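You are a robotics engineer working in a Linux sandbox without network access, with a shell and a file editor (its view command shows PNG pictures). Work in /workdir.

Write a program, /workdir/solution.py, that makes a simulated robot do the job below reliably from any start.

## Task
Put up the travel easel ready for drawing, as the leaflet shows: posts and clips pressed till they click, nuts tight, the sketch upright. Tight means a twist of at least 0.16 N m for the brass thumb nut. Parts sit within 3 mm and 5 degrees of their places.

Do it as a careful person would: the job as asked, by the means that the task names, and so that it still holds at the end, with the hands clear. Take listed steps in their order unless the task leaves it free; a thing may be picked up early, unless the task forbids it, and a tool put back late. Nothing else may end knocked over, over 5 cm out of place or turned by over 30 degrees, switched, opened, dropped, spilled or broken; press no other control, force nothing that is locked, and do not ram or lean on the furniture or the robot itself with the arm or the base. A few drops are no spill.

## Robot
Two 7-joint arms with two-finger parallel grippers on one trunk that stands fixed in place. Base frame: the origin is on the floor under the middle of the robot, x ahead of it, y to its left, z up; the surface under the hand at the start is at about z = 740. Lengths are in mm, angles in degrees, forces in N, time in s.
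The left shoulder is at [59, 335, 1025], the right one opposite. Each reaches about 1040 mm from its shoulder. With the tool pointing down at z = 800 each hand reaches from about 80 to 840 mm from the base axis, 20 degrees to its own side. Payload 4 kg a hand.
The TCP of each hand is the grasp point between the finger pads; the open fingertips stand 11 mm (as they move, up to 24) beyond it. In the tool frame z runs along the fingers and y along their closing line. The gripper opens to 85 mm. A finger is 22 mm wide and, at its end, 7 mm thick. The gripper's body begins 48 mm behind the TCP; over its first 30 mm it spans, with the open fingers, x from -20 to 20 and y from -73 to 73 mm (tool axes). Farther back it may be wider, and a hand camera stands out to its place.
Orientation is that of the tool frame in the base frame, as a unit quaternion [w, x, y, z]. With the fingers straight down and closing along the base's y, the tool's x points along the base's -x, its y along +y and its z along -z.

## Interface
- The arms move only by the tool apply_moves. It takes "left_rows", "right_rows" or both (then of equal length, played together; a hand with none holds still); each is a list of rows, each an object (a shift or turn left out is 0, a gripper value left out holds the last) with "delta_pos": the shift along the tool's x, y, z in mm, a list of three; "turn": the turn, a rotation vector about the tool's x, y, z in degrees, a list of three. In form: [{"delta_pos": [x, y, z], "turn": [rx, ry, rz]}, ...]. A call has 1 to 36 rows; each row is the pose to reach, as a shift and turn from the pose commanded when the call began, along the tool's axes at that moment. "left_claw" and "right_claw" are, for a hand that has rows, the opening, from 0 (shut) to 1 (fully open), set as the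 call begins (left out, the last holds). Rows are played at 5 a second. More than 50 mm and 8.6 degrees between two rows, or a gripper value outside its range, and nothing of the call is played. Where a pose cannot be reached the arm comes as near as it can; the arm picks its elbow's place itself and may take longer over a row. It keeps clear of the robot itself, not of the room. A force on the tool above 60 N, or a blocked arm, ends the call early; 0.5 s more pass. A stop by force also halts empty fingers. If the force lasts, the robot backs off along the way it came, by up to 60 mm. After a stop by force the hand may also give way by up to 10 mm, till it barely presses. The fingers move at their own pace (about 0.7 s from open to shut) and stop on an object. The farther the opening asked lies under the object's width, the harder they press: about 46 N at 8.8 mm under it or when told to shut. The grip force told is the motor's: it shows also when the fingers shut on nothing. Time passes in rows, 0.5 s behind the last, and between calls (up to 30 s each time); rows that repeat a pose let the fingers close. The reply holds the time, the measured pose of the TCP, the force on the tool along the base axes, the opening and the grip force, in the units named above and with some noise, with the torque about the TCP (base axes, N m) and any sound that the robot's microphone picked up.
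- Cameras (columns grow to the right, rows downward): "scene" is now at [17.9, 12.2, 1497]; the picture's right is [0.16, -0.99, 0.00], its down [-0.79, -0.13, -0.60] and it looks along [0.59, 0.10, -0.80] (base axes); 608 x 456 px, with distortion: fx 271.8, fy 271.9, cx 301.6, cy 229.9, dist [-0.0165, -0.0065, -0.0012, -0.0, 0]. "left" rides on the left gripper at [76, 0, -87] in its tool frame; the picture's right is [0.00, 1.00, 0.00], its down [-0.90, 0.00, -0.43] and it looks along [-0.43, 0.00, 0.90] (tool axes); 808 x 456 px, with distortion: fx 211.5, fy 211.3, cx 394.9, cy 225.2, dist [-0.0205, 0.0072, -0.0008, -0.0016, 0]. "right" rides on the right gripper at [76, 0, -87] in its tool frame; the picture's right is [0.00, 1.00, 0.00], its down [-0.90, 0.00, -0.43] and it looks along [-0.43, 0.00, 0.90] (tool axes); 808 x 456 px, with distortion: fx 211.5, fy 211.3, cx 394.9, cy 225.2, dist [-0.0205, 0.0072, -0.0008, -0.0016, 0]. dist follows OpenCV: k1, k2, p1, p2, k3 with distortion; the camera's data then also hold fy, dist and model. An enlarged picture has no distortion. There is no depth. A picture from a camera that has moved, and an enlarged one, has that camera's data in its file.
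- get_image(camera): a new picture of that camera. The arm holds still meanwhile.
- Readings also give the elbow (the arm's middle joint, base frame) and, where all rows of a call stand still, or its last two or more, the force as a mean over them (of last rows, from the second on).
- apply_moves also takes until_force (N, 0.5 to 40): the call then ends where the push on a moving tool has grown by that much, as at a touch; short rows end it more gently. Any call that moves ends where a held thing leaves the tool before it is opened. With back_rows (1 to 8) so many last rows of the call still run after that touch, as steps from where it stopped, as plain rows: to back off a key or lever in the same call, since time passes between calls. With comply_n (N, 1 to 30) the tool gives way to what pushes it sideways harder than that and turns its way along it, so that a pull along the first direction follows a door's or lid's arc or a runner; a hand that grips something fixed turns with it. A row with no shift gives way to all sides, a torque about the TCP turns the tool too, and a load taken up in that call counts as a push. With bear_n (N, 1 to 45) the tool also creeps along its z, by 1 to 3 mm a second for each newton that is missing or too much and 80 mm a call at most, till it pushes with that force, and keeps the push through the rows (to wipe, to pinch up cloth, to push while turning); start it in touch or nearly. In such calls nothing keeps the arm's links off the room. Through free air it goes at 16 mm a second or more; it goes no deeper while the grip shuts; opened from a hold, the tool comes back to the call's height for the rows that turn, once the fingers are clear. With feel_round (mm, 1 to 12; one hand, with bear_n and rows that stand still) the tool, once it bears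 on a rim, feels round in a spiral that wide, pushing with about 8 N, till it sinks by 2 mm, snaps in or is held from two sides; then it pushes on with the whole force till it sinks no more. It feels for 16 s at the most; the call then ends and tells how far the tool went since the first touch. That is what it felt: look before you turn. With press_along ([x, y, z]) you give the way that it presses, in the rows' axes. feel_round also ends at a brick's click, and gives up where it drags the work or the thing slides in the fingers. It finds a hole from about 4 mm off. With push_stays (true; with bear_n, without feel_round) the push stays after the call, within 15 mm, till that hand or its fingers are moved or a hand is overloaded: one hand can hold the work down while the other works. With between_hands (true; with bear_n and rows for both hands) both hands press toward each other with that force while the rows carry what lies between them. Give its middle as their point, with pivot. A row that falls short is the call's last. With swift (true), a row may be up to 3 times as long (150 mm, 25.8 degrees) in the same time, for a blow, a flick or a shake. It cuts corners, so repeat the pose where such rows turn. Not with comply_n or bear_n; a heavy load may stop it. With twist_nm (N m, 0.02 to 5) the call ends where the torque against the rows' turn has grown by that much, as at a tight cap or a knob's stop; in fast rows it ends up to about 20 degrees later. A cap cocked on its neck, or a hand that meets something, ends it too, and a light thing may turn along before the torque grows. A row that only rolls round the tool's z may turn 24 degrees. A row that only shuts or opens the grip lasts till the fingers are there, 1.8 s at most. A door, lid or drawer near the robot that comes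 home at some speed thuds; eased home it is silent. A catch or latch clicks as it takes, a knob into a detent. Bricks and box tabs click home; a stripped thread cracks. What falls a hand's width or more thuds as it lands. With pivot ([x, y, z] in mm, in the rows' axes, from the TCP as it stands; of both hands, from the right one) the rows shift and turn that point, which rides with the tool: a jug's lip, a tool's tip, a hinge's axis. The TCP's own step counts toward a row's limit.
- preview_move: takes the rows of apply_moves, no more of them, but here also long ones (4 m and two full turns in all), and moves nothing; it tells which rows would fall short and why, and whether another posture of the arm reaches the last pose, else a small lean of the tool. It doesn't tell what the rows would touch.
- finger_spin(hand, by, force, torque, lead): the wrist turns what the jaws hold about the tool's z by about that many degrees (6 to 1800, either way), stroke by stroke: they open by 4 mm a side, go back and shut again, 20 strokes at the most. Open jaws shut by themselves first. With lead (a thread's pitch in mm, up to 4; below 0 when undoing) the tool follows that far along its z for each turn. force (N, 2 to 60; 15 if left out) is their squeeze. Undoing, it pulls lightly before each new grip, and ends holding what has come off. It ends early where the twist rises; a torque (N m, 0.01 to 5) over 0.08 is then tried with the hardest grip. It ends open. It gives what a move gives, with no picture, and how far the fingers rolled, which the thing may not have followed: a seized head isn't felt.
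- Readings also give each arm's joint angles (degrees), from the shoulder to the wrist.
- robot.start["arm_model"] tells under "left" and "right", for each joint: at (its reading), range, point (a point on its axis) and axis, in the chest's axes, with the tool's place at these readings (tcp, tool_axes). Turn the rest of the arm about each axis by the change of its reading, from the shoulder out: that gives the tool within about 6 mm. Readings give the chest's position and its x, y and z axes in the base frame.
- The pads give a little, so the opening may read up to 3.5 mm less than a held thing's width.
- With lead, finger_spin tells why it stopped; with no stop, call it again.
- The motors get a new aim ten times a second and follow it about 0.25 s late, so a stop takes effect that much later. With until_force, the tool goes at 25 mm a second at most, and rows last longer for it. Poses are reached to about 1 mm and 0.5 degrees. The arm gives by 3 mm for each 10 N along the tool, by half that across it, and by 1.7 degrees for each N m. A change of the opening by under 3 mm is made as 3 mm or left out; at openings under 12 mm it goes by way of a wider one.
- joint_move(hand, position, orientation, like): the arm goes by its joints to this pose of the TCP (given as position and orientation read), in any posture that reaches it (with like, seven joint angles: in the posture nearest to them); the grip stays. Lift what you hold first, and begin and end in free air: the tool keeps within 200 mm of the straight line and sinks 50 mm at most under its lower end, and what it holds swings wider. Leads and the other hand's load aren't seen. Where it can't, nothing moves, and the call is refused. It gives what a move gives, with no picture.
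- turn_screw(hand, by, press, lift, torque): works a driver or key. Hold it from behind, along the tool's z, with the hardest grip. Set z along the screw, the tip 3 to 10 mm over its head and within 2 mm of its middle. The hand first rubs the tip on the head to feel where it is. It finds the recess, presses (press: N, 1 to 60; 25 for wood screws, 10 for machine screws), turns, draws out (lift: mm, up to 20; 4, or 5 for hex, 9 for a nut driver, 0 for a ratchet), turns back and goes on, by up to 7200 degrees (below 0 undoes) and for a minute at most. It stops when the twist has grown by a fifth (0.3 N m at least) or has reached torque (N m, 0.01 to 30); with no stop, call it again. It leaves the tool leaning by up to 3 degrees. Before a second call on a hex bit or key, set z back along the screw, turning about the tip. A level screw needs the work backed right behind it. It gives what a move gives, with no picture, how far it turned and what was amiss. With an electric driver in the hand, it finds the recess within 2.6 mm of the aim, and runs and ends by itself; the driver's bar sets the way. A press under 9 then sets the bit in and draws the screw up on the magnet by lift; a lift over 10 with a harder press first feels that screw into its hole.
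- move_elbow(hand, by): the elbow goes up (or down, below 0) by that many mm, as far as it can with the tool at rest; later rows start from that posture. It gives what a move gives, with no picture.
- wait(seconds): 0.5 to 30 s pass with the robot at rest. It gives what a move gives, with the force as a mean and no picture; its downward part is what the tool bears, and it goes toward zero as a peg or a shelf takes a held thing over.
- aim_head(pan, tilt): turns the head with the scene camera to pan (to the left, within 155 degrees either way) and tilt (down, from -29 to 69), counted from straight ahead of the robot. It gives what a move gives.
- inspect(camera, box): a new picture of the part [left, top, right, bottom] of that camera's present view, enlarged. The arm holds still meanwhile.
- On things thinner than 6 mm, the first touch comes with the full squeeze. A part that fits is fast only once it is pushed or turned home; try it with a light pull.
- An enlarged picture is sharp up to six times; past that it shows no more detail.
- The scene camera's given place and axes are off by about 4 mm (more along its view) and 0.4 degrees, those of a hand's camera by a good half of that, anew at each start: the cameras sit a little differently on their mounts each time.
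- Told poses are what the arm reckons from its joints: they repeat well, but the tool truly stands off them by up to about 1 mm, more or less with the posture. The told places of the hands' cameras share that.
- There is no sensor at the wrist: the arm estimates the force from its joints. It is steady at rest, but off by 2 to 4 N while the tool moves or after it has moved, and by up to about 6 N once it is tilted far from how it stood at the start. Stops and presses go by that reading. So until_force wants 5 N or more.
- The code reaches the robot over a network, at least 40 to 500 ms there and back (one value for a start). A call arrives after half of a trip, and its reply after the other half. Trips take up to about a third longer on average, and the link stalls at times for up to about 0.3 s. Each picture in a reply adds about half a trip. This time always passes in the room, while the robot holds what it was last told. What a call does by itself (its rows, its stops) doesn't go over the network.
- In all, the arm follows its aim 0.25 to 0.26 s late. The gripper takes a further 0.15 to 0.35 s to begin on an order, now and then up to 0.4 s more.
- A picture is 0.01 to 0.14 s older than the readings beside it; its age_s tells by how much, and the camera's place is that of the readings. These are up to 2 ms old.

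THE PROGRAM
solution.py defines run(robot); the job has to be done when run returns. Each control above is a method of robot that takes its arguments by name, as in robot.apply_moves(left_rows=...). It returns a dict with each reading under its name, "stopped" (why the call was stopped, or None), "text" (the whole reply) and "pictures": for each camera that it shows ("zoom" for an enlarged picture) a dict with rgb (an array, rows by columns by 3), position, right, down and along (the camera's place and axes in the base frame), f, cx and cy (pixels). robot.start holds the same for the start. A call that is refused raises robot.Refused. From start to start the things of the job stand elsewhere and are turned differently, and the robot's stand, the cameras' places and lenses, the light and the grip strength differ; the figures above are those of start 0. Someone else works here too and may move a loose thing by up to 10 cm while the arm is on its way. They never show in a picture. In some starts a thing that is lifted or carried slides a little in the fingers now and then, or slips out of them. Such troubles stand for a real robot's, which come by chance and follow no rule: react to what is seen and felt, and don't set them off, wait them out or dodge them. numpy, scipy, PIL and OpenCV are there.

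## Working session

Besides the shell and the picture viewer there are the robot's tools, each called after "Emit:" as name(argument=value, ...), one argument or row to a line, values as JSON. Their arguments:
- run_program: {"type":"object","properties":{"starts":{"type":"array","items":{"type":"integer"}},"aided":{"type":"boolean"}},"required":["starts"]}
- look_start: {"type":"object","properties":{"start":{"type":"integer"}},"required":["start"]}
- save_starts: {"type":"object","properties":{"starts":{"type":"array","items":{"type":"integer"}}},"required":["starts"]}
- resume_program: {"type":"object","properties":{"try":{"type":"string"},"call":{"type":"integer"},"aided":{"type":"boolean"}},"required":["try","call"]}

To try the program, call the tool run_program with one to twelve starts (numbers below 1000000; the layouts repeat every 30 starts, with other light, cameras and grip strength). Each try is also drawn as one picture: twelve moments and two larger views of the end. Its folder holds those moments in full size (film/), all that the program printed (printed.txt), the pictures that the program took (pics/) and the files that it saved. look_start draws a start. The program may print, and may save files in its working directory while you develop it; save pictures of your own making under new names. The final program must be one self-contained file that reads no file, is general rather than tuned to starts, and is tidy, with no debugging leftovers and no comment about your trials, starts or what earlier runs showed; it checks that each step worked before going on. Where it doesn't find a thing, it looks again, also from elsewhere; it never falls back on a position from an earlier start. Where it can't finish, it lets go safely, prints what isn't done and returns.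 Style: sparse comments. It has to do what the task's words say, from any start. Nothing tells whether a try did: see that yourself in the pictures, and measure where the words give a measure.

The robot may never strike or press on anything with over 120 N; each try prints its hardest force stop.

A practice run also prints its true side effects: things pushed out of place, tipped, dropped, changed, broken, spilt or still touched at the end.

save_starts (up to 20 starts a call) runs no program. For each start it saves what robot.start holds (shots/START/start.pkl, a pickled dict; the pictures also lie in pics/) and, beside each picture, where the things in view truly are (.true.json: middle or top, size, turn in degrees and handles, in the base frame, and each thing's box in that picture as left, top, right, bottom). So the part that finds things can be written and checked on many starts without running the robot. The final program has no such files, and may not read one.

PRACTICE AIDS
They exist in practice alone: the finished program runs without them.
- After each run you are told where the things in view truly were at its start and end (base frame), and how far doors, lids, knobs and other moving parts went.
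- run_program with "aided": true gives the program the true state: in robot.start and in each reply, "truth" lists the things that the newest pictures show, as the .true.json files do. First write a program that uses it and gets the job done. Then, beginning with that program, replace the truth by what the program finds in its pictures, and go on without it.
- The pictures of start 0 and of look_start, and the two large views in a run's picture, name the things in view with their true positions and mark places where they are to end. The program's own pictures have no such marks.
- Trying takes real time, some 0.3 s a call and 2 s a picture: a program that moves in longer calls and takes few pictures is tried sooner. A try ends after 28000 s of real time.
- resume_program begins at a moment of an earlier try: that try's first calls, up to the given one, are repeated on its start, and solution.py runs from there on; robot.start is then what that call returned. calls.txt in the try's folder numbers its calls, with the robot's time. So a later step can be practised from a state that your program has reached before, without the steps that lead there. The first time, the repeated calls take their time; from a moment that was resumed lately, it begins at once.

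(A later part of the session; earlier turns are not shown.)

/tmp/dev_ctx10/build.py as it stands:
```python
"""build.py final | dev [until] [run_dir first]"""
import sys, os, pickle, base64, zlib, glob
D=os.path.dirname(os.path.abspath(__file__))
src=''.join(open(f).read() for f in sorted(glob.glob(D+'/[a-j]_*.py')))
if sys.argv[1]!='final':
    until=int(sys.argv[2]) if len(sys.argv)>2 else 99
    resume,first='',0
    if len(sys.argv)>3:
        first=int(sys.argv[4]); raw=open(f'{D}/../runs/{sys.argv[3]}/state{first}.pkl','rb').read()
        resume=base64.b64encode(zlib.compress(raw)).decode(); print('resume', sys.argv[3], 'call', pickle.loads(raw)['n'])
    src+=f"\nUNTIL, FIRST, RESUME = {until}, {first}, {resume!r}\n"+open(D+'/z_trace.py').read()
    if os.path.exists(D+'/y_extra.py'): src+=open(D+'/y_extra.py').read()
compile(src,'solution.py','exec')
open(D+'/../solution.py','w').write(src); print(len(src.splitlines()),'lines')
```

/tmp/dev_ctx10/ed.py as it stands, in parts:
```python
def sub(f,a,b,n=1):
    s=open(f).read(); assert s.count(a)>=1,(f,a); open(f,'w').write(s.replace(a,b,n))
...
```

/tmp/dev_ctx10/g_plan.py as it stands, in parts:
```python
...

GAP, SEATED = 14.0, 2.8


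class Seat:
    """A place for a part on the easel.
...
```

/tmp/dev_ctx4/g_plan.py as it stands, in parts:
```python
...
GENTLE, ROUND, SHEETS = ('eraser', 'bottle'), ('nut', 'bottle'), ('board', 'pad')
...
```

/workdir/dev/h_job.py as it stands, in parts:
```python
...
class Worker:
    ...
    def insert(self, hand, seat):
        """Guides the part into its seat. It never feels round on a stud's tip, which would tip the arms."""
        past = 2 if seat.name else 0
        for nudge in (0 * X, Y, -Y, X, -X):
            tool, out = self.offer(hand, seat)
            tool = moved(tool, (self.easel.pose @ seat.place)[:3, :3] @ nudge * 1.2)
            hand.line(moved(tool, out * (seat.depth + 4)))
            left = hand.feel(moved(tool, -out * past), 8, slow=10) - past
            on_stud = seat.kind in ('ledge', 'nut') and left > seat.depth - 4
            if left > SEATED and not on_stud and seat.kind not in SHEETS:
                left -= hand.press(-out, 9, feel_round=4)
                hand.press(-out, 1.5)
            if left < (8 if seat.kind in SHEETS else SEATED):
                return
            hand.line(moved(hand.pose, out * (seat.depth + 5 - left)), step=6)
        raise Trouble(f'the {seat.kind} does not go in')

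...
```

```bash
cd /workdir/dev; cat ed.py; python - <<'E'
from ed import *
sub('h_job.py', '''        """Guides the part into its seat. It never feels round on a stud's tip, which would tip the arms."""
''', '''        """Guides the part into its seat. It never feels round on the studs, which would tip the arms."""
''')
sub('h_job.py', '''            on_stud = seat.kind in ('ledge', 'nut') and left > seat.depth - 4
            if left > SEATED and not on_stud and seat.kind not in SHEETS:
''', '''            if left > SEATED and seat.kind not in SLIDING:
''')
sub('h_job.py', '''            if left < (8 if seat.kind in SHEETS else SEATED):
''', '''            if left < SLIDING.get(seat.kind, SEATED):
''')
sub('g_plan.py', '''GAP, SEATED = 14.0, 2.8
''', '''GAP, SEATED = 14.0, 2.8
# These parts slide home by themselves when they are let go this far short of their seats.
SLIDING = {'ledge': 20.0, 'nut': SEATED, 'board': 8.0, 'pad': 8.0}
''')
E
python build.py dev; cat dry.py | head -60; cat z_trace.py
```

```text
def sub(f,a,b,n=1):
    s=open(f).read(); assert s.count(a)>=1,(f,a); open(f,'w').write(s.replace(a,b,n))
def between(f,a,b,new):
    s=open(f).read(); i=s.index(a); j=s.index(b,i) if b else len(s); open(f,'w').write(s[:i]+new+s[j:])
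2162 lines
"""dry.py run_dir... : kinematic dry run of the job from a saved state0 (perfect vision, min-norm IK)."""
import sys, time, pickle, numpy as np
exec(open('/workdir/dev/tools.py').read())
AM=pickle.load(open('/workdir/shots/0/start.pkl','rb'))['arm_model']
class Arm:
    def __init__(s,n):
        m=AM[n]; s.at,s.ax,s.pt,s.rg=(np.array(m[k],float) for k in ('at','axis','point','range'))
        s.T0=np.eye(4); s.T0[:3,:3]=np.array(m['tool_axes']).T; s.T0[:3,3]=m['tcp']; s.T0=frame(s.T0[:3,3],s.T0[:3,1],s.T0[:3,2]); s.q=s.at.copy(); s.w=85.
    def fk(s,q):
        R=Rotation.from_rotvec(unit(s.ax)*(q-s.at)[:,None],degrees=True).as_matrix(); M=shift(z=1024.6); A=[];P=[]
        for r,a,p in zip(R,s.ax,s.pt):
            A.append(M[:3,:3]@a); P.append(carry(M,p)); S=np.eye(4); S[:3,:3]=r; S[:3,3]=p-r@p; M=M@S
        T=M@s.T0; A=np.array(A); return T,np.vstack([np.cross(A,T[:3,3]-np.array(P)).T/400,A.T])
    def ik(s,q,G,n=12):
        for _ in range(n):
            T,J=s.fk(q); e=np.r_[(G-T)[:3,3]/400,np.radians(rotvec(G@inv(T)))]
            if np.abs(e).max()<5e-4: break
            free=np.ones(7)
            for _ in range(2):
                Jf=J*free; d=np.degrees(Jf.T@np.linalg.solve(Jf@Jf.T+1e-4*np.eye(6),e)); d*=min(1,10/np.abs(d).max())
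                bad=(q+d<s.rg[:,0])|(q+d>s.rg[:,1])
                if not bad.any(): break
                free[bad]=0
            q=np.clip(q+d,*s.rg.T)
        return q,max(apart(s.fk(q)[0],G))
    def play(s,rows):
        T=s.fk(s.q)[0]; q=s.q; worst=0; Q=[]
        for r in rows:
            q,e=s.ik(q,T@pose(r['delta_pos'],r['turn'])); worst=max(worst,e); Q.append(q)
        return q,worst,np.array(Q)
class Fake:
    class Refused(Exception): pass
    def __init__(s): s.arms={n:Arm(n) for n in ('left','right')}; s.n=0; s.ext=np.zeros(7); s.minj2=99; s.jm=0; s.short=0
    def reply(s,text='',stopped=None):
        r={'text':text,'stopped':stopped,'chest position':[0,0,1024.6]}
        for n,a in s.arms.items():
            T=a.fk(a.q)[0]; x,y,z,w=Rotation.from_matrix(T[:3,:3]).as_quat()
            r.update({n+'_position':T[:3,3],n+'_orientation':[w,x,y,z],n+'_width':a.w,n+'_wrist_force':[0,0,0],n+'_joint angles':a.q})
        return r
    def preview_move(s,**k):
        (n,rows),=k.items(); e=s.arms[n[:-5]].play(rows)[1]; s.short+=e>3
        return {'text':'short' if e>3 else ''}
    def apply_moves(s,**k):
        s.n+=1; n='left' if 'left_rows' in k else 'right'; a=s.arms[n]; rows=k[n+'_rows']
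        assert 1<=len(rows)<=36,len(rows)
        P=[np.eye(4)]+[pose(r['delta_pos'],r['turn']) for r in rows]
        for A,B in zip(P,P[1:]): d,t=apart(A,B); assert d<50 and t<8.6,(d,t)
        a.q,e,Q=a.play(rows); s.ext=np.maximum(s.ext,np.abs(Q).max(0)); s.minj2=min(s.minj2,Q[:,1].min())
        if n+'_claw' in k:
            w=85*k[n+'_claw']; a.w=s.between if w<s.between<a.w+1 else w
        return s.reply('heard: snap' if k.get('bear_n',0)>20 else '')
    between=-1
    def finger_spin(s,**k): s.arms[k['hand']].w=34; return s.reply('rose to the torque','twist')
    def aim_head(s,**k): return s.reply()
    def joint_move(s,hand,position,orientation,like):
        w,x,y,z=orientation; a=s.arms[hand]; s.jm+=1
        a.q=a.ik(np.array(like,float),pose(position,Rotation.from_quat([x,y,z,w]).as_rotvec(degrees=True)),60)[0]; return s.reply()
class Fit:
    def __init__(s,shape,T,*a,**k): s.pose,s.good,s.support,s.score,s.evidence,s.tint=T,True,1,1,1,1
def best_fit(kind,shape,T,*a,**k): return Fit(shape,T)


# ---------------------------------------------------------------- DEV TRACE (not in the final program)
import pickle, base64, time, traceback, os, sys, zlib
np.set_printoptions(precision=1, suppress=True, linewidth=200)
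_L = dict(n=0, pic=0, f=None, views=[], fits=[], t0=time.time(), step='')
def log(*a):
    if _L['f'] is None: _L['f'] = open('log.txt', 'w')
    print(*a, file=_L['f'], flush=True)
def _p(T): return f"{np.round(T[:3,3],1)} r{np.round(rotvec(T),1)}"
_call = Rig.call
def _traced_call(self, method, **a):
    _L['n'] += 1
    try:
        r = _call(self, method, **a)
    except Trouble as e:
        _L['n'] -= 1
        log('   refused', method, e); raise
    if method != 'inspect':
        opts = {k: (len(v) if 'rows' in k else np.round(v, 2).tolist() if not isinstance(v, str) else v) for k, v in a.items()}
        s = f"   #{_L['n']} {method} {opts}"
        side = a.get('hand') or ('left' if 'left_rows' in a else 'right' if 'right_rows' in a else None)
        if side and 'left_position' in r:
            s += f" t{r['time_s']:.0f} p{r[side+'_position']} F{r[side+'_wrist_force']} w{r[side+'_width']} g{r[side+'_gripper_force']} j{[round(x) for x in r[side+'_joint angles']]}".replace(', ', ',')
        if r.get('stopped'): s += f" STOP {r['stopped']}"
        extra = [l for l in r['text'].splitlines() if not l.startswith(('time_s', 'left_', 'right_', 'chest', 'head pan', 'left joints', 'right joints'))]
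        if extra and not (method == 'preview_move' and 'short' not in r['text']): s += ' | ' + ' / '.join(extra)[:420]
        log(s)
    return r
Rig.call = _traced_call
def _overlay(view, items, name):
    im = np.clip(view.image * 140, 0, 255).astype('u1')[..., ::-1].copy()
    for k, (sh, T) in enumerate(items):
        rows, outl, *_ = visible_edges(view, sh, T, [(s, t, 0) for j, (s, t) in enumerate(items) if j != k])
        for p, o in zip(view.project(carry(T, rows[:, :3]))[0], outl):
            cv2.circle(im, tuple((p * 16).astype(int)), 14, (0, 255, 0) if o else (255, 0, 255), -1, cv2.LINE_AA, 4)
    cv2.imwrite(f"v{_L['n']:04d}_{name.replace(' ', '_')}.jpg", im, [cv2.IMWRITE_JPEG_QUALITY, 88])
_look = Hand.look
def _traced_look(self, *a, **k):
    v = _look(self, *a, **k); _L['views'].append((v, _L['n']))
    if hasattr(_L['w'], 'table'): pickle.dump(dict(_state(_L['w']), hand=self.name, place=v.place), open(f"look{_L['n']}.pkl", 'wb'))
    return v
Hand.look = _traced_look
_fit = Fit.__init__
def _traced_fit(self, shape, *a, **k):
    _fit(self, shape, *a, **k); self.shape = shape; _L['fits'].append(self)
Fit.__init__ = _traced_fit
def _state(w):
    t = w.table
    kinds = {id(s): k for k, s in SHAPES.items()}
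    return dict(v=1, things=[(x.kind, x.pose, x.upset, t.things.index(x.carrier) if x.carrier in t.things else None, x.slot) for x in t.things],
                members=[(kinds[id(s)], T) for s, T in t.members], spots=t.seen_spots, head=w.head_error, sightings=w.sightings, greys=w.rig.greys,
                lenses={n: dict(f=p['f'], cx=p['cx'], cy=p['cy'], shape=p['rgb'].shape) for n, p in w.rig.lenses.items()},
                last={k: v for k, v in w.rig.last.items() if k not in ('pictures', 'text', 'truth')}, n=_L['n'],
                hands=[(h.mount, t.things.index(h.thing) if h.thing in t.things else None, h.held) for h in w.hands])
def _restore(w, s):
    t = w.table
    t.things = [Thing(k) for k, *_ in s['things']]
    for x, (k, T, lying, c, slot) in zip(t.things, s['things']):
        x.pose, x.upset, x.carrier, x.slot = T, lying and s.get("v", 0) > 0, None if c is None else t.things[c], slot
    t.easel = w.easel = t.things[0]
    t.members = [(SHAPES[k], T) for k, T in s['members']]
    if len(t.members) > 1: t.easel.shape = Shape.union(t.members)
    t.seen_spots, w.head_error, w.sightings = s['spots'], s['head'], s.get('sightings', [])
    for h, (m, k, held) in zip(w.hands, s['hands']):
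        h.mount, h.thing, h.held = m, None if k is None else t.things[k], held
def _dump(w, name):
    items = w.table.others() + [(h.thing.shape, h.pose @ h.held) for h in w.hands if h.thing and h.held is not None]
    for v, n in _L['views']:
        keep, _L['n'] = _L['n'], n
        _overlay(v, items, name); _L['n'] = keep
    _L['views'] = []
def _wrap(cls, name, after=None):
    f = getattr(cls, name)
    def g(self, *a, **k):
        what = ' '.join(str(getattr(x, 'name', None) or getattr(x, 'kind', '')) for x in a)
        log(f"> {name} {what}")
        if name != 'put': _L['fits'] = []
        try:
            r = f(self, *a, **k)
        except Trouble as e:
            log(f"! {name}: {e}"); _dump(self, 'fail_' + name); raise
        except Exception:
            if name in ('attempt', 'find_lost', 'send_home'): log('CRASH', traceback.format_exc()); print('CRASH', name)
            raise
        finally:
            if name in ('measure_load', 'measure_easel', 'check', 'locate', 'verify', 'take'):
                log('     fits', ' '.join(f'{x.support:.2f}/{x.tint:.2f}' for x in _L['fits'][:14]))
        if after: after(self, r, *a)
        return r
    setattr(cls, name, g)
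_line = Hand.feel
def _traced_feel(self, *a, **k):
    if _L['views']: _dump(_L['w'], 'pre')
    r = _line(self, *a, **k); log(f'     feel left {r:.1f}'); return r
Hand.feel = _traced_feel
def _after_load(w, r, hand, *a): log('     held', _p(hand.held))
def _after_easel(w, r, *a): log('     easel', _p(w.easel.pose)); _dump(w, 'easel')
def _after_take(w, r, hand, *a): log('     took', r, _p(hand.held) if hand.thing else ''); _dump(w, 'take')
def _after_check(w, r, *a):
    f = _L['fits'][-1]; log('     check', a[0].name, 'off', round(float(r), 1), np.round(f.change, 1), round(f.support, 2), round(f.tint, 2))
    _dump(w, 'check')
for _n, _a in dict(take=_after_take, measure_load=_after_load, measure_easel=_after_easel, insert=None, lay_down=None, let_go=None,
                   find_lost=None, check=_after_check, put=None, fasten_clip=None, fasten_nut=None, aim=None, fasten_post=None, fasten_pad=None, fasten_board=None, survey=None, send_home=None, drag=None, attempt=None).items():
    if hasattr(Builder, _n): _wrap(Builder, _n, _a)
_plan = Plan.__init__
def _traced_plan(self, *a, **k):
    t = time.time(); _plan(self, *a, **k)
    log(f"   plan {self.thing.kind} at {np.round(self.thing.middle)} up {(self.thing.pose[2,:3]*100).round().astype(int)} cost {self.cost:.1f} {time.time()-t:.1f}s", [(int(s), int(e), 'LR'[h], int(self.grips.leans[g]), round(float(self.costs[s, h, g]), 1), round(float(self.costs[e, h, g]), 1)) for s, e, h, g in self.legs])
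Plan.__init__ = _traced_plan
_init, _stock, _put = Builder.__init__, Builder.take_stock, Builder.put
class _Done(BaseException): pass
def _traced_init(self, robot):
    _L['w'] = self
    if not RESUME: return _init(self, robot)
    s = pickle.loads(zlib.decompress(base64.b64decode(RESUME)))
    def rig_init(rig, robot):
        rig.robot, rig.last, rig.greys, rig.catches = robot, s['last'], s['greys'], 0
        rig.lenses = {n: dict(p, rgb=np.zeros(p['shape'], 'u1')) for n, p in s['lenses'].items()}
    Rig.__init__ = rig_init
    _init(self, robot); _restore(self, s); _L['n'] = s['n']
def _traced_stock(self):
    if not RESUME:
        _stock(self); _dump(self, 'stock')
        log('missing', [x.kind for x in self.table.things if x.pose is None])
        for x in self.table.known(): log('  ', x.kind, np.round(carry(x.pose, x.shape.middle)), round(heading(x.pose[:3, 0])))
def _traced_put(self, seat, *a, **k):
    k0 = [s.name for s in STEPS].index(seat.name)
    if k0 < FIRST: return True
    if not os.path.exists(f'state{k0}.pkl'): pickle.dump(_state(self), open(f'state{k0}.pkl', 'wb'))
    if k0 >= UNTIL: raise _Done()
    log(f"=== step {k0} {seat.name} call {_L['n']} real {time.time()-_L['t0']:.0f}")
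    return _put(self, seat, *a, **k)
Builder.__init__, Builder.take_stock, Builder.put = _traced_init, _traced_stock, _traced_put
_run = run
def run(robot):
    try:
        _run(robot)
    except _Done:
        pass
    except Exception:
        print(traceback.format_exc()[-900:]); log(traceback.format_exc())
    w = _L['w']
    pickle.dump(_state(w), open('state_end.pkl', 'wb'))
    if not os.path.exists(f'state{len(w.table.members)-1}.pkl') and not any(h.thing for h in w.hands):
        pickle.dump(_state(w), open(f'state{len(w.table.members)-1}.pkl', 'wb'))
    print(f"on easel: {len(w.table.members)-1}, calls {_L['n']}, real {time.time()-_L['t0']:.0f} s")
```

```bash
cd /workdir/dev; sed -n 60,120p dry.py; time python dry.py ../runs/028_start120 ../runs/028_start121 ../runs/028_start123 2>&1 | tail -20
```

```text
def best_fit(kind,shape,T,*a,**k): return Fit(shape,T)
Table.search=lambda *a:[]
class V: place=shift(0,0,1500)
Hand.look=lambda s,p:V
Worker.survey=lambda s:(s.park(),_fl(s.table,V))
def _fl(s,v,*a):
    for t in s.things:
        if t.pose is None and t.last is not None: t.pose=t.last
Table.find_lost=_fl
_take=Worker.take
def take(s,hand,thing,planned,grip,width):
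    s.rig.robot.between=width; s.legs+=1
    try: return _take(s,hand,thing,planned,grip,width)
    finally: s.rig.robot.between=-1
Worker.take=take
_plan=Plan.__init__
def plan(s,*a,**k): _plan(s,*a,**k); PL.append(s)
Plan.__init__=plan
def dry(state,name,first=0,verbose=False,edit=None):
    global PL
    w=worker(state); f=Fake(); w.rig.robot=f; w.rig.catches=0; w.part=None; w.tried=None
    if edit: edit(w)
    for h in w.hands: h.untangle(h.home)
    f.jm=0; out=[]; t0=time.time()
    miss=[t.kind for t in w.table.things if t.pose is None]
    for seat in STEPS[first:]:
        w.legs=0; PL=[]; ok=w.put(seat)
        c=[p.cost for p in PL[:len([t for t in w.table.things if t.kind==seat.kind])+ok]]
        out.append(f"{min(c or [-1]):.0f}"+"'"*(w.legs-1)+('' if ok else 'X'))
        if verbose: print(seat.name,ok,w.legs,[h.reading('joint angles').round() for h in w.hands])
        if not ok: break
    print(name,' '.join(out),'| j',f.ext.round().astype(int),'minJ2',round(f.minj2),'jm',f.jm,'short',f.short,f'{time.time()-t0:.0f}s',miss or '',flush=True)
if __name__=='__main__':
    for r in sys.argv[1:]: dry(pickle.load(open(f'/workdir/runs/{r}/state0.pkl','rb')),r)
../runs/028_start120 1 0 3 4 1 1 0 2 1 0 3 1 7' 7' 0 0 0 | j [ 79  86  80 123  95 104 128] minJ2 11 jm 4 short 0 27s 
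../runs/028_start121 0 1 2 8' 1 1 0 1 0 0 2 1 7' 7' 0 0 0 | j [ 87  94  77 124 175  99 120] minJ2 14 jm 6 short 2 27s 
../runs/028_start123 1 0 3 4 2 0 5 1 0 1 2 0 5' 7' 0 2 0 | j [ 82  83  91 127 109 101 148] minJ2 13 jm 5 short 0 29s 
real	1m25.236s
user	1m31.095s
sys	0m0.830s
```

Emit:
run_program(
  starts=[145,150,151,152,153,154,155,156],
)

```text
start 145: the program ran to its end; ended at 1813 s after 678 calls; force stops 0; side effects: none; picture: runs/029_start145/film.png
truly, at the start (base frame, mm): travel easel base middle [415.0, 103.0, 751.0], turned -88.0 degrees; easel cross rail middle [401.0, 342.0, 746.0], turned 5.0 degrees; sloping easel arm middle [241.0, -169.0, 762.0], turned -16.0 degrees; sloping easel arm middle [399.0, -146.0, 762.0], turned -91.0 degrees; easel ledge middle [376.0, 424.0, 752.0], turned 1.0 degrees; notched plywood board middle [405.0, 559.0, 824.0], turned -4.0 degrees; spiral drawing pad middle [400.0, 505.0, 820.0], turned -4.0 degrees; green drafting pencil middle [270.0, 149.0, 756.0], turned -92.0 degrees; blue gum eraser middle [664.0, -60.0, 753.0], turned -99.0 degrees; sealed sepia bottle middle [484.0, -304.0, 776.0], turned 89.0 degrees; short easel post middle [522.0, -92.0, 750.0], turned 24.0 degrees; short easel post middle [579.0, -192.0, 750.0], turned -112.0 degrees; tall easel post middle [384.0, -224.0, 804.0], turned 6.0 degrees; tall easel post middle [432.0, -218.0, 804.0], turned -84.0 degrees; brass thumb nut middle [220.0, 87.0, 746.0], turned 111.0 degrees; brass thumb nut middle [551.0, 48.0, 746.0], turned -162.0 degrees
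truly, at the end (base frame, mm): travel easel base middle [408.0, 102.0, 751.0], turned -88.0 degrees; easel cross rail middle [475.0, 140.0, 798.0], turned -88.0 degrees; sloping easel arm middle [405.0, 22.0, 845.0], turned -88.0 degrees; sloping easel arm middle [396.0, 252.0, 845.0], turned -88.0 degrees; easel ledge middle [332.0, 135.0, 820.0], turned -88.0 degrees; notched plywood board middle [428.0, 138.0, 850.0], turned -88.0 degrees; spiral drawing pad middle [419.0, 138.0, 859.0], turned -88.0 degrees; green drafting pencil middle [318.0, 133.0, 824.0], turned -88.0 degrees; blue gum eraser middle [399.0, -41.0, 763.0], turned -178.0 degrees; sealed sepia bottle middle [348.0, -41.0, 784.0], turned -98.0 degrees; short easel post middle [343.0, 20.0, 774.0], turned -87.0 degrees; short easel post middle [335.0, 250.0, 774.0], turned -88.0 degrees; tall easel post middle [471.0, 255.0, 806.0], turned -88.0 degrees; tall easel post middle [479.0, 25.0, 806.0], turned -88.0 degrees; brass thumb nut middle [324.0, 250.0, 832.0], turned 61.0 degrees; brass thumb nut middle [333.0, 20.0, 832.0], turned -48.0 degrees
the left short post: the short post slipped out
the left short post: the short post did not come between the fingers
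the right short post: the short post could not be gripped where it lay
the left arm: the arm slipped out
the right clip: it is not in its place
The easel is ready.
on easel: 17, calls 678, real 2125 s

start 150: the program ran to its end; ended at 1402 s after 514 calls; force stops 0; side effects: none; picture: runs/029_start150/film.png
truly, at the start (base frame, mm): travel easel base middle [603.0, 119.0, 751.0], turned -97.0 degrees; easel cross rail middle [567.0, 327.0, 746.0], turned -1.0 degrees; sloping easel arm middle [392.0, -270.0, 762.0], turned 171.0 degrees; sloping easel arm middle [564.0, -154.0, 762.0], turned -91.0 degrees; easel ledge middle [553.0, 392.0, 752.0], turned 3.0 degrees; notched plywood board middle [518.0, 534.0, 824.0], turned -6.0 degrees; spiral drawing pad middle [512.0, 480.0, 820.0], turned -6.0 degrees; green drafting pencil middle [439.0, 185.0, 756.0], turned -84.0 degrees; blue gum eraser middle [706.0, -315.0, 753.0], turned -159.0 degrees; sealed sepia bottle middle [494.0, -360.0, 776.0], turned 12.0 degrees; short easel post middle [507.0, -276.0, 750.0], turned 178.0 degrees; short easel post middle [437.0, 12.0, 750.0], turned 104.0 degrees; tall easel post middle [556.0, -215.0, 804.0], turned 0.0 degrees; tall easel post middle [604.0, -215.0, 804.0], turned -90.0 degrees; brass thumb nut middle [430.0, -136.0, 746.0], turned 179.0 degrees; brass thumb nut middle [450.0, -60.0, 746.0], turned -145.0 degrees
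truly, at the end (base frame, mm): travel easel base middle [596.0, 121.0, 751.0], turned -95.0 degrees; easel cross rail middle [668.0, 150.0, 798.0], turned -95.0 degrees; sloping easel arm middle [604.0, 272.0, 845.0], turned -95.0 degrees; sloping easel arm middle [583.0, 43.0, 845.0], turned -95.0 degrees; easel ledge middle [525.0, 164.0, 820.0], turned -95.0 degrees; notched plywood board middle [621.0, 155.0, 850.0], turned -95.0 degrees; spiral drawing pad middle [612.0, 157.0, 859.0], turned -95.0 degrees; green drafting pencil middle [511.0, 164.0, 824.0], turned -95.0 degrees; blue gum eraser middle [568.0, -18.0, 763.0], turned 175.0 degrees; sealed sepia bottle middle [517.0, -13.0, 784.0], turned 85.0 degrees; short easel post middle [543.0, 278.0, 774.0], turned -95.0 degrees; short easel post middle [521.0, 49.0, 774.0], turned -95.0 degrees; tall easel post middle [678.0, 265.0, 806.0], turned -95.0 degrees; tall easel post middle [657.0, 36.0, 806.0], turned -96.0 degrees; brass thumb nut middle [533.0, 279.0, 832.0], turned -117.0 degrees; brass thumb nut middle [512.0, 50.0, 832.0], turned 159.0 degrees
the left clip: the clip did not come between the fingers
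the bottle: the bottle slipped out
The easel is ready.
on easel: 17, calls 514, real 1814 s

start 151: the program ran to its end; ended at 1305 s after 439 calls; force stops 0; side effects: none; picture: runs/029_start151/film.png
truly, at the start (base frame, mm): travel easel base middle [650.0, 108.0, 751.0], turned -83.0 degrees; easel cross rail middle [629.0, 322.0, 746.0], turned 0.0 degrees; sloping easel arm middle [654.0, -96.0, 762.0], turned -91.0 degrees; sloping easel arm middle [615.0, -354.0, 762.0], turned -157.0 degrees; easel ledge middle [714.0, 399.0, 752.0], turned -5.0 degrees; notched plywood board middle [597.0, 537.0, 824.0], turned -8.0 degrees; spiral drawing pad middle [588.0, 483.0, 820.0], turned -8.0 degrees; green drafting pencil middle [495.0, 162.0, 756.0], turned -104.0 degrees; blue gum eraser middle [441.0, -288.0, 753.0], turned -151.0 degrees; sealed sepia bottle middle [448.0, -159.0, 776.0], turned -24.0 degrees; short easel post middle [428.0, -8.0, 750.0], turned -45.0 degrees; short easel post middle [503.0, -298.0, 750.0], turned -118.0 degrees; tall easel post middle [608.0, -179.0, 804.0], turned -14.0 degrees; tall easel post middle [654.0, -191.0, 804.0], turned -104.0 degrees; brass thumb nut middle [497.0, -69.0, 746.0], turned -153.0 degrees; brass thumb nut middle [426.0, -85.0, 746.0], turned -165.0 degrees
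truly, at the end (base frame, mm): travel easel base middle [646.0, 112.0, 751.0], turned -83.0 degrees; easel cross rail middle [709.0, 155.0, 798.0], turned 97.0 degrees; sloping easel arm middle [621.0, 261.0, 845.0], turned -83.0 degrees; sloping easel arm middle [649.0, 32.0, 845.0], turned -83.0 degrees; easel ledge middle [567.0, 138.0, 820.0], turned -83.0 degrees; notched plywood board middle [663.0, 149.0, 850.0], turned -83.0 degrees; spiral drawing pad middle [654.0, 149.0, 859.0], turned -83.0 degrees; green drafting pencil middle [552.0, 137.0, 824.0], turned -83.0 degrees; blue gum eraser middle [647.0, -30.0, 763.0], turned 7.0 degrees; sealed sepia bottle middle [597.0, -37.0, 784.0], turned -84.0 degrees; short easel post middle [560.0, 253.0, 774.0], turned -83.0 degrees; short easel post middle [588.0, 25.0, 774.0], turned -83.0 degrees; tall easel post middle [695.0, 270.0, 806.0], turned -83.0 degrees; tall easel post middle [723.0, 41.0, 806.0], turned -83.0 degrees; brass thumb nut middle [550.0, 252.0, 832.0], turned -170.0 degrees; brass thumb nut middle [578.0, 24.0, 832.0], turned 129.0 degrees
The easel is ready.
on easel: 17, calls 439, real 1632 s

start 152: the program ran to its end; ended at 1734 s after 606 calls; force stops 0; side effects: none; picture: runs/029_start152/film.png
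truly, at the start (base frame, mm): travel easel base middle [562.0, -50.0, 751.0], turned -90.0 degrees; easel cross rail middle [575.0, 169.0, 746.0], turned -3.0 degrees; sloping easel arm middle [800.0, -401.0, 762.0], turned -168.0 degrees; sloping easel arm middle [506.0, -272.0, 762.0], turned 88.0 degrees; easel ledge middle [584.0, 240.0, 752.0], turned 2.0 degrees; notched plywood board middle [593.0, 368.0, 824.0], turned 7.0 degrees; spiral drawing pad middle [598.0, 315.0, 820.0], turned 7.0 degrees; green drafting pencil middle [437.0, -5.0, 756.0], turned -89.0 degrees; blue gum eraser middle [388.0, -38.0, 753.0], turned 99.0 degrees; sealed sepia bottle middle [530.0, -461.0, 776.0], turned 164.0 degrees; short easel post middle [426.0, -390.0, 750.0], turned 6.0 degrees; short easel post middle [699.0, -167.0, 750.0], turned 67.0 degrees; tall easel post middle [548.0, -370.0, 804.0], turned -1.0 degrees; tall easel post middle [596.0, -370.0, 804.0], turned -91.0 degrees; brass thumb nut middle [730.0, -248.0, 746.0], turned -50.0 degrees; brass thumb nut middle [415.0, -483.0, 746.0], turned -32.0 degrees
truly, at the end (base frame, mm): travel easel base middle [556.0, -51.0, 751.0], turned -90.0 degrees; easel cross rail middle [624.0, -15.0, 798.0], turned -90.0 degrees; sloping easel arm middle [549.0, -130.0, 845.0], turned -90.0 degrees; sloping easel arm middle [549.0, 101.0, 845.0], turned -90.0 degrees; easel ledge middle [481.0, -14.0, 820.0], turned -90.0 degrees; notched plywood board middle [577.0, -14.0, 850.0], turned -90.0 degrees; spiral drawing pad middle [568.0, -14.0, 859.0], turned -90.0 degrees; green drafting pencil middle [466.0, -15.0, 824.0], turned -90.0 degrees; blue gum eraser middle [540.0, -191.0, 763.0], turned -180.0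 degrees; sealed sepia bottle middle [490.0, -192.0, 784.0], turned -132.0 degrees; short easel post middle [487.0, -130.0, 774.0], turned -90.0 degrees; short easel post middle [488.0, 100.0, 774.0], turned -90.0 degrees; tall easel post middle [624.0, 100.0, 806.0], turned -90.0 degrees; tall easel post middle [623.0, -130.0, 806.0], turned -90.0 degrees; brass thumb nut middle [477.0, 101.0, 832.0], turned -48.0 degrees; brass thumb nut middle [478.0, -129.0, 832.0], turned 100.0 degrees
the right short post: the short post did not come between the fingers
the right arm: the arm slipped out
the left nut: the nut slipped out
the bottle: the bottle slipped out
The easel is ready.
on easel: 17, calls 606, real 2051 s

start 153: the program ran to its end; ended at 1281 s after 464 calls; force stops 0; side effects: none; picture: runs/029_start153/film.png
truly, at the start (base frame, mm): travel easel base middle [563.0, 67.0, 751.0], turned -88.0 degrees; easel cross rail middle [584.0, 269.0, 746.0], turned 1.0 degrees; sloping easel arm middle [379.0, 116.0, 762.0], turned 1.0 degrees; sloping easel arm middle [595.0, -212.0, 762.0], turned -90.0 degrees; easel ledge middle [589.0, 361.0, 752.0], turned -11.0 degrees; notched plywood board middle [681.0, 506.0, 824.0], turned -2.0 degrees; spiral drawing pad middle [678.0, 452.0, 820.0], turned -2.0 degrees; green drafting pencil middle [434.0, 34.0, 756.0], turned -93.0 degrees; blue gum eraser middle [430.0, -117.0, 753.0], turned 64.0 degrees; sealed sepia bottle middle [715.0, -10.0, 776.0], turned -14.0 degrees; short easel post middle [707.0, -333.0, 750.0], turned -4.0 degrees; short easel post middle [651.0, -410.0, 750.0], turned -69.0 degrees; tall easel post middle [521.0, -263.0, 804.0], turned 0.0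 degrees; tall easel post middle [569.0, -262.0, 804.0], turned -90.0 degrees; brass thumb nut middle [383.0, -271.0, 746.0], turned 165.0 degrees; brass thumb nut middle [621.0, -164.0, 746.0], turned 117.0 degrees
truly, at the end (base frame, mm): travel easel base middle [556.0, 67.0, 751.0], turned -89.0 degrees; easel cross rail middle [624.0, 104.0, 798.0], turned -89.0 degrees; sloping easel arm middle [547.0, 218.0, 845.0], turned -89.0 degrees; sloping easel arm middle [551.0, -12.0, 845.0], turned -89.0 degrees; easel ledge middle [481.0, 102.0, 820.0], turned -89.0 degrees; notched plywood board middle [577.0, 104.0, 850.0], turned -89.0 degrees; spiral drawing pad middle [568.0, 105.0, 859.0], turned -89.0 degrees; green drafting pencil middle [466.0, 102.0, 824.0], turned -89.0 degrees; blue gum eraser middle [544.0, -74.0, 763.0], turned 1.0 degrees; sealed sepia bottle middle [492.0, -74.0, 784.0], turned -24.0 degrees; short easel post middle [489.0, -13.0, 774.0], turned -89.0 degrees; short easel post middle [486.0, 217.0, 774.0], turned -89.0 degrees; tall easel post middle [622.0, 219.0, 806.0], turned -89.0 degrees; tall easel post middle [625.0, -11.0, 806.0], turned -89.0 degrees; brass thumb nut middle [480.0, -13.0, 832.0], turned 162.0 degrees; brass thumb nut middle [476.0, 217.0, 832.0], turned 100.0 degrees
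The easel is ready.
on easel: 17, calls 464, real 1647 s

start 154: the program ran to its end; ended at 1328 s after 476 calls; force stops 0; side effects: none; picture: runs/029_start154/film.png
truly, at the start (base frame, mm): travel easel base middle [421.0, -29.0, 751.0], turned -93.0 degrees; easel cross rail middle [361.0, 178.0, 746.0], turned -2.0 degrees; sloping easel arm middle [402.0, -245.0, 762.0], turned -81.0 degrees; sloping easel arm middle [428.0, -302.0, 762.0], turned -90.0 degrees; easel ledge middle [412.0, 246.0, 752.0], turned -3.0 degrees; notched plywood board middle [455.0, 390.0, 824.0], turned 18.0 degrees; spiral drawing pad middle [471.0, 338.0, 820.0], turned 18.0 degrees; green drafting pencil middle [269.0, 52.0, 756.0], turned -100.0 degrees; blue gum eraser middle [254.0, -240.0, 753.0], turned 159.0 degrees; sealed sepia bottle middle [267.0, -308.0, 776.0], turned -114.0 degrees; short easel post middle [592.0, -248.0, 750.0], turned -51.0 degrees; short easel post middle [518.0, -486.0, 750.0], turned 122.0 degrees; tall easel post middle [393.0, -364.0, 804.0], turned 2.0 degrees; tall easel post middle [440.0, -362.0, 804.0], turned -88.0 degrees; brass thumb nut middle [237.0, -121.0, 746.0], turned 118.0 degrees; brass thumb nut middle [341.0, -487.0, 746.0], turned 147.0 degrees
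truly, at the end (base frame, mm): travel easel base middle [416.0, -28.0, 751.0], turned -93.0 degrees; easel cross rail middle [487.0, 4.0, 798.0], turned -93.0 degrees; sloping easel arm middle [405.0, -107.0, 845.0], turned -93.0 degrees; sloping easel arm middle [418.0, 123.0, 845.0], turned -93.0 degrees; easel ledge middle [344.0, 12.0, 820.0], turned -93.0 degrees; notched plywood board middle [439.0, 6.0, 850.0], turned -93.0 degrees; spiral drawing pad middle [430.0, 8.0, 859.0], turned -93.0 degrees; green drafting pencil middle [329.0, 11.0, 824.0], turned -93.0 degrees; blue gum eraser middle [394.0, -169.0, 763.0], turned 177.0 degrees; sealed sepia bottle middle [343.0, -166.0, 784.0], turned -72.0 degrees; short easel post middle [357.0, 127.0, 774.0], turned -93.0 degrees; short easel post middle [344.0, -103.0, 774.0], turned -94.0 degrees; tall easel post middle [480.0, -111.0, 806.0], turned -93.0 degrees; tall easel post middle [493.0, 119.0, 806.0], turned -93.0 degrees; brass thumb nut middle [334.0, -102.0, 832.0], turned 179.0 degrees; brass thumb nut middle [347.0, 127.0, 832.0], turned -124.0 degrees
the ledge: the ledge is not where it was
the pencil: the pencil did not come between the fingers
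The easel is ready.
on easel: 17, calls 476, real 1694 s

start 155: the program ran to its end; ended at 1352 s after 477 calls; force stops 0; side effects: none; picture: runs/029_start155/film.png
truly, at the start (base frame, mm): travel easel base middle [461.0, 125.0, 751.0], turned -90.0 degrees; easel cross rail middle [435.0, 341.0, 746.0], turned 4.0 degrees; sloping easel arm middle [425.0, -347.0, 762.0], turned 102.0 degrees; sloping easel arm middle [464.0, -161.0, 762.0], turned -91.0 degrees; easel ledge middle [528.0, 433.0, 752.0], turned 7.0 degrees; notched plywood board middle [420.0, 573.0, 824.0], turned 7.0 degrees; spiral drawing pad middle [425.0, 519.0, 820.0], turned 7.0 degrees; green drafting pencil middle [331.0, 168.0, 756.0], turned -93.0 degrees; blue gum eraser middle [344.0, -129.0, 753.0], turned 88.0 degrees; sealed sepia bottle middle [622.0, 134.0, 776.0], turned 129.0 degrees; short easel post middle [274.0, 56.0, 750.0], turned 113.0 degrees; short easel post middle [531.0, -93.0, 750.0], turned -90.0 degrees; tall easel post middle [499.0, -211.0, 804.0], turned -1.0 degrees; tall easel post middle [547.0, -212.0, 804.0], turned -91.0 degrees; brass thumb nut middle [635.0, -141.0, 746.0], turned -81.0 degrees; brass thumb nut middle [476.0, -268.0, 746.0], turned 95.0 degrees
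truly, at the end (base frame, mm): travel easel base middle [461.0, 122.0, 751.0], turned -88.0 degrees; easel cross rail middle [528.0, 160.0, 798.0], turned -88.0 degrees; sloping easel arm middle [449.0, 273.0, 845.0], turned -88.0 degrees; sloping easel arm middle [457.0, 43.0, 845.0], turned -88.0 degrees; easel ledge middle [385.0, 156.0, 820.0], turned -88.0 degrees; notched plywood board middle [481.0, 158.0, 850.0], turned -88.0 degrees; spiral drawing pad middle [472.0, 160.0, 859.0], turned -88.0 degrees; green drafting pencil middle [371.0, 153.0, 824.0], turned -88.0 degrees; blue gum eraser middle [451.0, -20.0, 763.0], turned 2.0 degrees; sealed sepia bottle middle [400.0, -21.0, 784.0], turned 60.0 degrees; short easel post middle [388.0, 271.0, 774.0], turned -88.0 degrees; short easel post middle [396.0, 41.0, 774.0], turned -88.0 degrees; tall easel post middle [524.0, 275.0, 806.0], turned -88.0 degrees; tall easel post middle [531.0, 45.0, 806.0], turned -88.0 degrees; brass thumb nut middle [385.0, 41.0, 832.0], turned -78.0 degrees; brass thumb nut middle [378.0, 271.0, 832.0], turned -20.0 degrees
the left clip: the clip did not come between the fingers
The easel is ready.
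on easel: 17, calls 477, real 1713 s

start 156: the program ran to its end; ended at 1584 s after 544 calls; force stops 0; side effects: none; picture: runs/029_start156/film.png
truly, at the start (base frame, mm): travel easel base middle [472.0, 44.0, 751.0], turned -96.0 degrees; easel cross rail middle [465.0, 262.0, 746.0], turned -2.0 degrees; sloping easel arm middle [381.0, -469.0, 762.0], turned -76.0 degrees; sloping easel arm middle [512.0, -180.0, 762.0], turned -92.0 degrees; easel ledge middle [469.0, 332.0, 752.0], turned 0.0 degrees; notched plywood board middle [429.0, 473.0, 824.0], turned 14.0 degrees; spiral drawing pad middle [442.0, 420.0, 820.0], turned 14.0 degrees; green drafting pencil middle [300.0, 80.0, 756.0], turned -96.0 degrees; blue gum eraser middle [313.0, -248.0, 753.0], turned 88.0 degrees; sealed sepia bottle middle [680.0, -232.0, 776.0], turned -153.0 degrees; short easel post middle [607.0, -368.0, 750.0], turned -101.0 degrees; short easel post middle [624.0, -92.0, 750.0], turned -137.0 degrees; tall easel post middle [461.0, -270.0, 804.0], turned -5.0 degrees; tall easel post middle [509.0, -275.0, 804.0], turned -95.0 degrees; brass thumb nut middle [331.0, -57.0, 746.0], turned -127.0 degrees; brass thumb nut middle [261.0, -57.0, 746.0], turned 59.0 degrees
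truly, at the end (base frame, mm): travel easel base middle [468.0, 44.0, 751.0], turned -95.0 degrees; easel cross rail middle [539.0, 73.0, 798.0], turned -95.0 degrees; sloping easel arm middle [454.0, -34.0, 845.0], turned -95.0 degrees; sloping easel arm middle [474.0, 195.0, 845.0], turned -95.0 degrees; easel ledge middle [396.0, 86.0, 820.0], turned -95.0 degrees; notched plywood board middle [492.0, 77.0, 850.0], turned -95.0 degrees; spiral drawing pad middle [483.0, 80.0, 859.0], turned -95.0 degrees; green drafting pencil middle [382.0, 87.0, 824.0], turned -95.0 degrees; blue gum eraser middle [440.0, -96.0, 763.0], turned 175.0 degrees; sealed sepia bottle middle [390.0, -91.0, 784.0], turned -131.0 degrees; short easel post middle [393.0, -29.0, 774.0], turned -95.0 degrees; short easel post middle [413.0, 200.0, 774.0], turned -95.0 degrees; tall easel post middle [549.0, 188.0, 806.0], turned -95.0 degrees; tall easel post middle [528.0, -41.0, 806.0], turned -95.0 degrees; brass thumb nut middle [403.0, 201.0, 832.0], turned -56.0 degrees; brass thumb nut middle [383.0, -28.0, 832.0], turned -174.0 degrees
The easel is ready.
on easel: 17, calls 544, real 1945 s
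```

```bash
cd /workdir/dev; cp -r /workdir/dev /tmp/dev_ctx11a; cat lg.sh lg2.sh; for r in 145 150 151 152 153 154 155 156; do echo == $r; grep -E "check the (board|pad|left clip|right clip|pencil|ledge)" ../runs/029_start$r/log.txt | cut -c1-110; done
```

```text
#!/bin/bash
# lg.sh run [from-pattern] : compact log
cd /workdir/runs/$1; awk -v p="${2:-=== step}" 'index($0,p){f=1} f' log.txt | grep -v "^  File\|^    [a-z~_]\|preview_move {'[a-z_]*': [0-9]*}$" | sed "s/apply_moves //; s/'//g; s/left_rows: /L/; s/right_rows: /R/; s/left_claw/claw/; s/right_claw/claw/" | cut -c1-${3:-230}
#!/bin/bash
# lg2.sh run from to : terse log between call numbers
cd /workdir/runs/$1; awk -v a="$2" -v b="$3" '$1 ~ /^#/ && substr($1,2)+0 >= a {f=1} f{ if ($1 ~ /^#/ && substr($1,2)+0 > b) exit; print}' log.txt | grep -v "^  File\|^    [a-z~_]\|preview_move {'[a-z_]*': [0-9]*}$\|^> \(measure\|let_go\|put\|insert\|check\)" | sed "s/apply_moves //; s/'//g; s/left_rows: /L/; s/right_rows: /R/; s/left_claw/claw/; s/right_claw/claw/; s/ t[0-9]* p/ p/; s/the commanded pose is now the measured one//g; s/the force on the tool changed by as much as was asked/touch/g; s/| stopped in row.*touch;//; s/stopped in row//; s/^  *//" | if [ -z "$5" ]; then sed 's/ j\[[-0-9,]*\]//'; else cat; fi | cut -c1-${4:-200}
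== 145
> check the ledge left
     check the ledge off 0.2 [ 0.1  0.2  0.3  0.1 -0.3  0. ] 0.94 0.68
> check the board left
     check the board off 0.9 [ 1.   0.2  0.3 -0.  -0.1  0.1] 0.88 0.9
> check the pad left
     check the pad off 2.0 [ 1.8 -0.2 -0.9  0.  -0.6  0.2] 0.98 0.65
> check the pad left
     check the pad off 0.8 [ 0.8  0.  -0.4 -0.1  0.3  0.1] 1.0 0.69
> check the left clip left
     check the left clip off 4.6 [ 0.4  1.7  0.8 -4.1  0.3  0.3] 0.92 0.97
> check the left clip left
     check the left clip off 1.4 [ 1.4  0.4  0.3 -1.2 -0.1 -0.2] 0.93 0.94
> check the right clip left
     check the right clip off inf [-0.5 -0.8 -0.3 -0.8 -0.4  0.6] 0.63 1.0
> check the right clip
     check the right clip off 10.2 [-0.8 -0.1 -0.5 -0.1 -0.4  0.2] 0.57 0.96
> check the right clip left
     check the right clip off 0.8 [ 0.1  0.2  0.3 -1.2  0.1  0.2] 0.98 0.95
> check the pencil right
     check the pencil off 1.4 [ 1.5  0.  -0.5 -0.   0.  -0. ] 0.94 0.8
== 150
> check the ledge left
     check the ledge off 0.3 [-0.4  0.1 -0.2 -0.   0.2  0. ] 0.97 0.99
> check the board left
     check the board off 1.8 [-0.1 -1.1  0.2 -0.3  0.6 -0.2] 0.84 1.0
> check the pad left
     check the pad off 0.9 [-0.2 -0.4 -1.5 -0.1 -0.1  0.1] 0.99 0.89
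> check the left clip left
     check the left clip off 7.1 [-0.4 -1.6 -2.1 -0.1  0.2 -0.3] 0.78 0.95
> check the left clip left
     check the left clip off 0.6 [ 0.4  0.7  0.5  0.3 -0.1  0.1] 0.94 0.98
> check the right clip left
     check the right clip off 7.0 [ 0.4 -2.5 -1.9 -0.5 -0.1 -0. ] 0.99 0.96
> check the right clip left
     check the right clip off 0.4 [ 0.1  0.6  0.3  0.3 -0.1  0.2] 0.98 0.99
> check the pencil left
     check the pencil off 0.9 [ 0.8  0.2 -0.1 -0.  -0.1 -0. ] 0.92 0.63
== 151
> check the ledge left
     check the ledge off 0.8 [ 0.6  0.4 -0.3 -0.1  0.1  0.1] 0.99 1.0
> check the board left
     check the board off 0.5 [-0.8 -1.7  0.5 -0.4  0.7 -0.3] 0.74 0.99
> check the pad left
     check the pad off 0.9 [ 0.7  0.3 -0.7 -0.1 -0.2  0.2] 0.98 0.91
> check the left clip left
     check the left clip off 6.5 [-0.  -2.3 -2.9 -1.3 -0.1 -0.2] 0.96 0.94
> check the left clip left
     check the left clip off 0.7 [ 0.6  0.5  0.4 -1.1 -0.   0. ] 0.95 0.98
> check the right clip left
     check the right clip off 7.4 [ 0.1 -1.8 -1.9 -0.8 -0.1  0.1] 0.81 0.67
> check the right clip left
     check the right clip off 0.5 [-0.3  0.6  0.4 -0.7  0.2 -0.1] 0.98 0.96
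> check the pencil right
     check the pencil off 0.8 [-0.3 -0.7 -0.   0.   0.1 -0.1] 0.88 0.83
== 152
> check the ledge right
     check the ledge off 0.4 [-0.2  0.4  0.3 -0.1 -0.1  0. ] 0.97 0.98
> check the board left
     check the board off 0.4 [-0.4 -0.2  0.2 -0.   0.3 -0.1] 0.75 1.0
> check the pad left
     check the pad off 1.4 [ 1.  -0.1 -1.2 -0.2 -0.3  0.1] 0.96 0.79
> check the left clip right
     check the left clip off 8.0 [ 0.3 -0.7 -1.9 -0.8  0.4  0.2] 0.88 0.89
> check the left clip left
     check the left clip off 0.4 [-0.1  0.1 -0.1  0.5 -0.5 -0.1] 0.95 0.98
> check the right clip left
     check the right clip off 7.4 [ 0.5  2.5  4.1  0.1 -0.1  0. ] 0.98 1.0
> check the right clip right
     check the right clip off 0.8 [-0.5  0.5  0.3 -1.1  0.4  0.1] 0.97 0.99
> check the pencil left
     check the pencil off 0.6 [ 0.5  0.2 -0.2 -0.  -0.1  0.1] 0.92 0.85
== 153
> check the ledge left
     check the ledge off 0.4 [ 0.4 -0.1  0.1  0.1  0.2  0.1] 0.98 0.99
> check the board left
     check the board off 1.4 [-0.6 -1.1  0.3  0.  -0.4  0.1] 0.68 0.99
> check the pad left
     check the pad off 0.9 [ 0.5  0.  -0.9 -0.  -0.3  0. ] 0.99 0.69
> check the left clip left
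     check the left clip off 6.5 [ 0.2  3.3  2.6 -0.4 -0.   0.1] 0.57 0.96
> check the left clip left
     check the left clip off 1.5 [ 1.4  0.6  0.5  0.6 -0.3 -0. ] 0.98 0.98
> check the right clip left
     check the right clip off 7.9 [ 0.2  2.8  3.2 -1.1  0.1 -0. ] 1.0 0.99
> check the right clip left
     check the right clip off 0.9 [0.8 0.6 0.4 0.4 0.1 0.1] 0.95 0.99
> check the pencil right
     check the pencil off 0.6 [-0.6  0.4  0.1  0.  -0.1  0.1] 0.92 0.79
== 154
> check the ledge right
     check the ledge off 0.5 [-0.5  0.1  0.7  0.  -0.1  0. ] 0.85 0.37
> check the board left
     check the board off 1.1 [ 1.1 -0.2  0.2 -0.1 -0.1 -0. ] 0.87 0.94
> check the pad left
     check the pad off 1.0 [-1.  -0.1 -1.   0.  -0.3 -0. ] 0.98 0.82
> check the left clip left
     check the left clip off 6.3 [-0.1 -0.1 -0.2 -0.5  0.2 -0.1] 0.68 1.0
> check the left clip left
     check the left clip off 1.5 [ 1.5  0.6  0.2 -1.3  0.  -0.1] 0.91 0.94
> check the right clip right
     check the right clip off 9.4 [ 0.4 -1.3 -3.1 -3.2  0.  -0.1] 0.94 0.7
> check the right clip right
     check the right clip off 0.8 [ 0.3 -0.  -0.  -1.2 -0.1  0.1] 0.98 0.91
> check the pencil left
     check the pencil off 0.7 [ 0.7  0.3 -0.  -0.1 -0.   0.1] 0.77 0.82
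== 155
> check the ledge left
     check the ledge off 0.3 [ 0.  -0.1  0.3  0.4  0.1 -0. ] 0.93 0.9
> check the board left
     check the board off 1.0 [-0.1 -1.2 -0.1  0.1 -0.5  0.1] 0.78 0.94
> check the pad left
     check the pad off 0.7 [-0.7 -0.1 -0.7  0.1 -0.5  0.1] 0.98 0.79
> check the left clip left
     check the left clip off 5.1 [-0.1  3.5  1.7 -2.5  0.1 -0. ] 0.63 0.99
> check the left clip left
     check the left clip off 1.5 [ 1.5 -0.   0.2 -1.3  0.1 -0.1] 0.91 0.93
> check the right clip left
     check the right clip off 7.0 [-0.5  2.8  1.9 -2.   0.1  0.1] 0.62 0.87
> check the right clip left
     check the right clip off 0.9 [ 0.4 -0.2  0.1 -1.5  0.   0.1] 0.95 0.92
> check the pencil right
     check the pencil off 0.4 [-0.2  0.2 -0.3 -0.  -0.  -0. ] 0.83 0.82
== 156
> check the ledge left
     check the ledge off 0.7 [-0.7 -0.2  0.2  0.2  0.   0.1] 0.98 0.56
> check the board left
     check the board off 0.3 [ 0.1  0.3  0.4 -0.1 -0.2  0.2] 0.85 0.91
> check the pad left
     check the pad off 0.8 [-0.8 -0.  -0.7 -0.1 -0.4  0.2] 0.98 0.81
> check the left clip left
     check the left clip off 6.3 [-0.2  2.   2.  -1.2 -0.   0. ] 0.61 0.97
> check the left clip left
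     check the left clip off 0.8 [ 0.4 -0.1  0.2 -1.3 -0.1  0.1] 0.89 0.94
> check the right clip right
     check the right clip off 6.5 [ 0.2  3.6  2.9 -0.3 -0.  -0. ] 0.62 0.93
> check the right clip left
     check the right clip off 0.4 [-0.1  0.4  0.3  0.5 -0.1  0.3] 0.97 0.98
> check the pencil right
     check the pencil off 1.1 [ 1.1  0.4  0.1  0.  -0.2  0.1] 0.92 0.78
```

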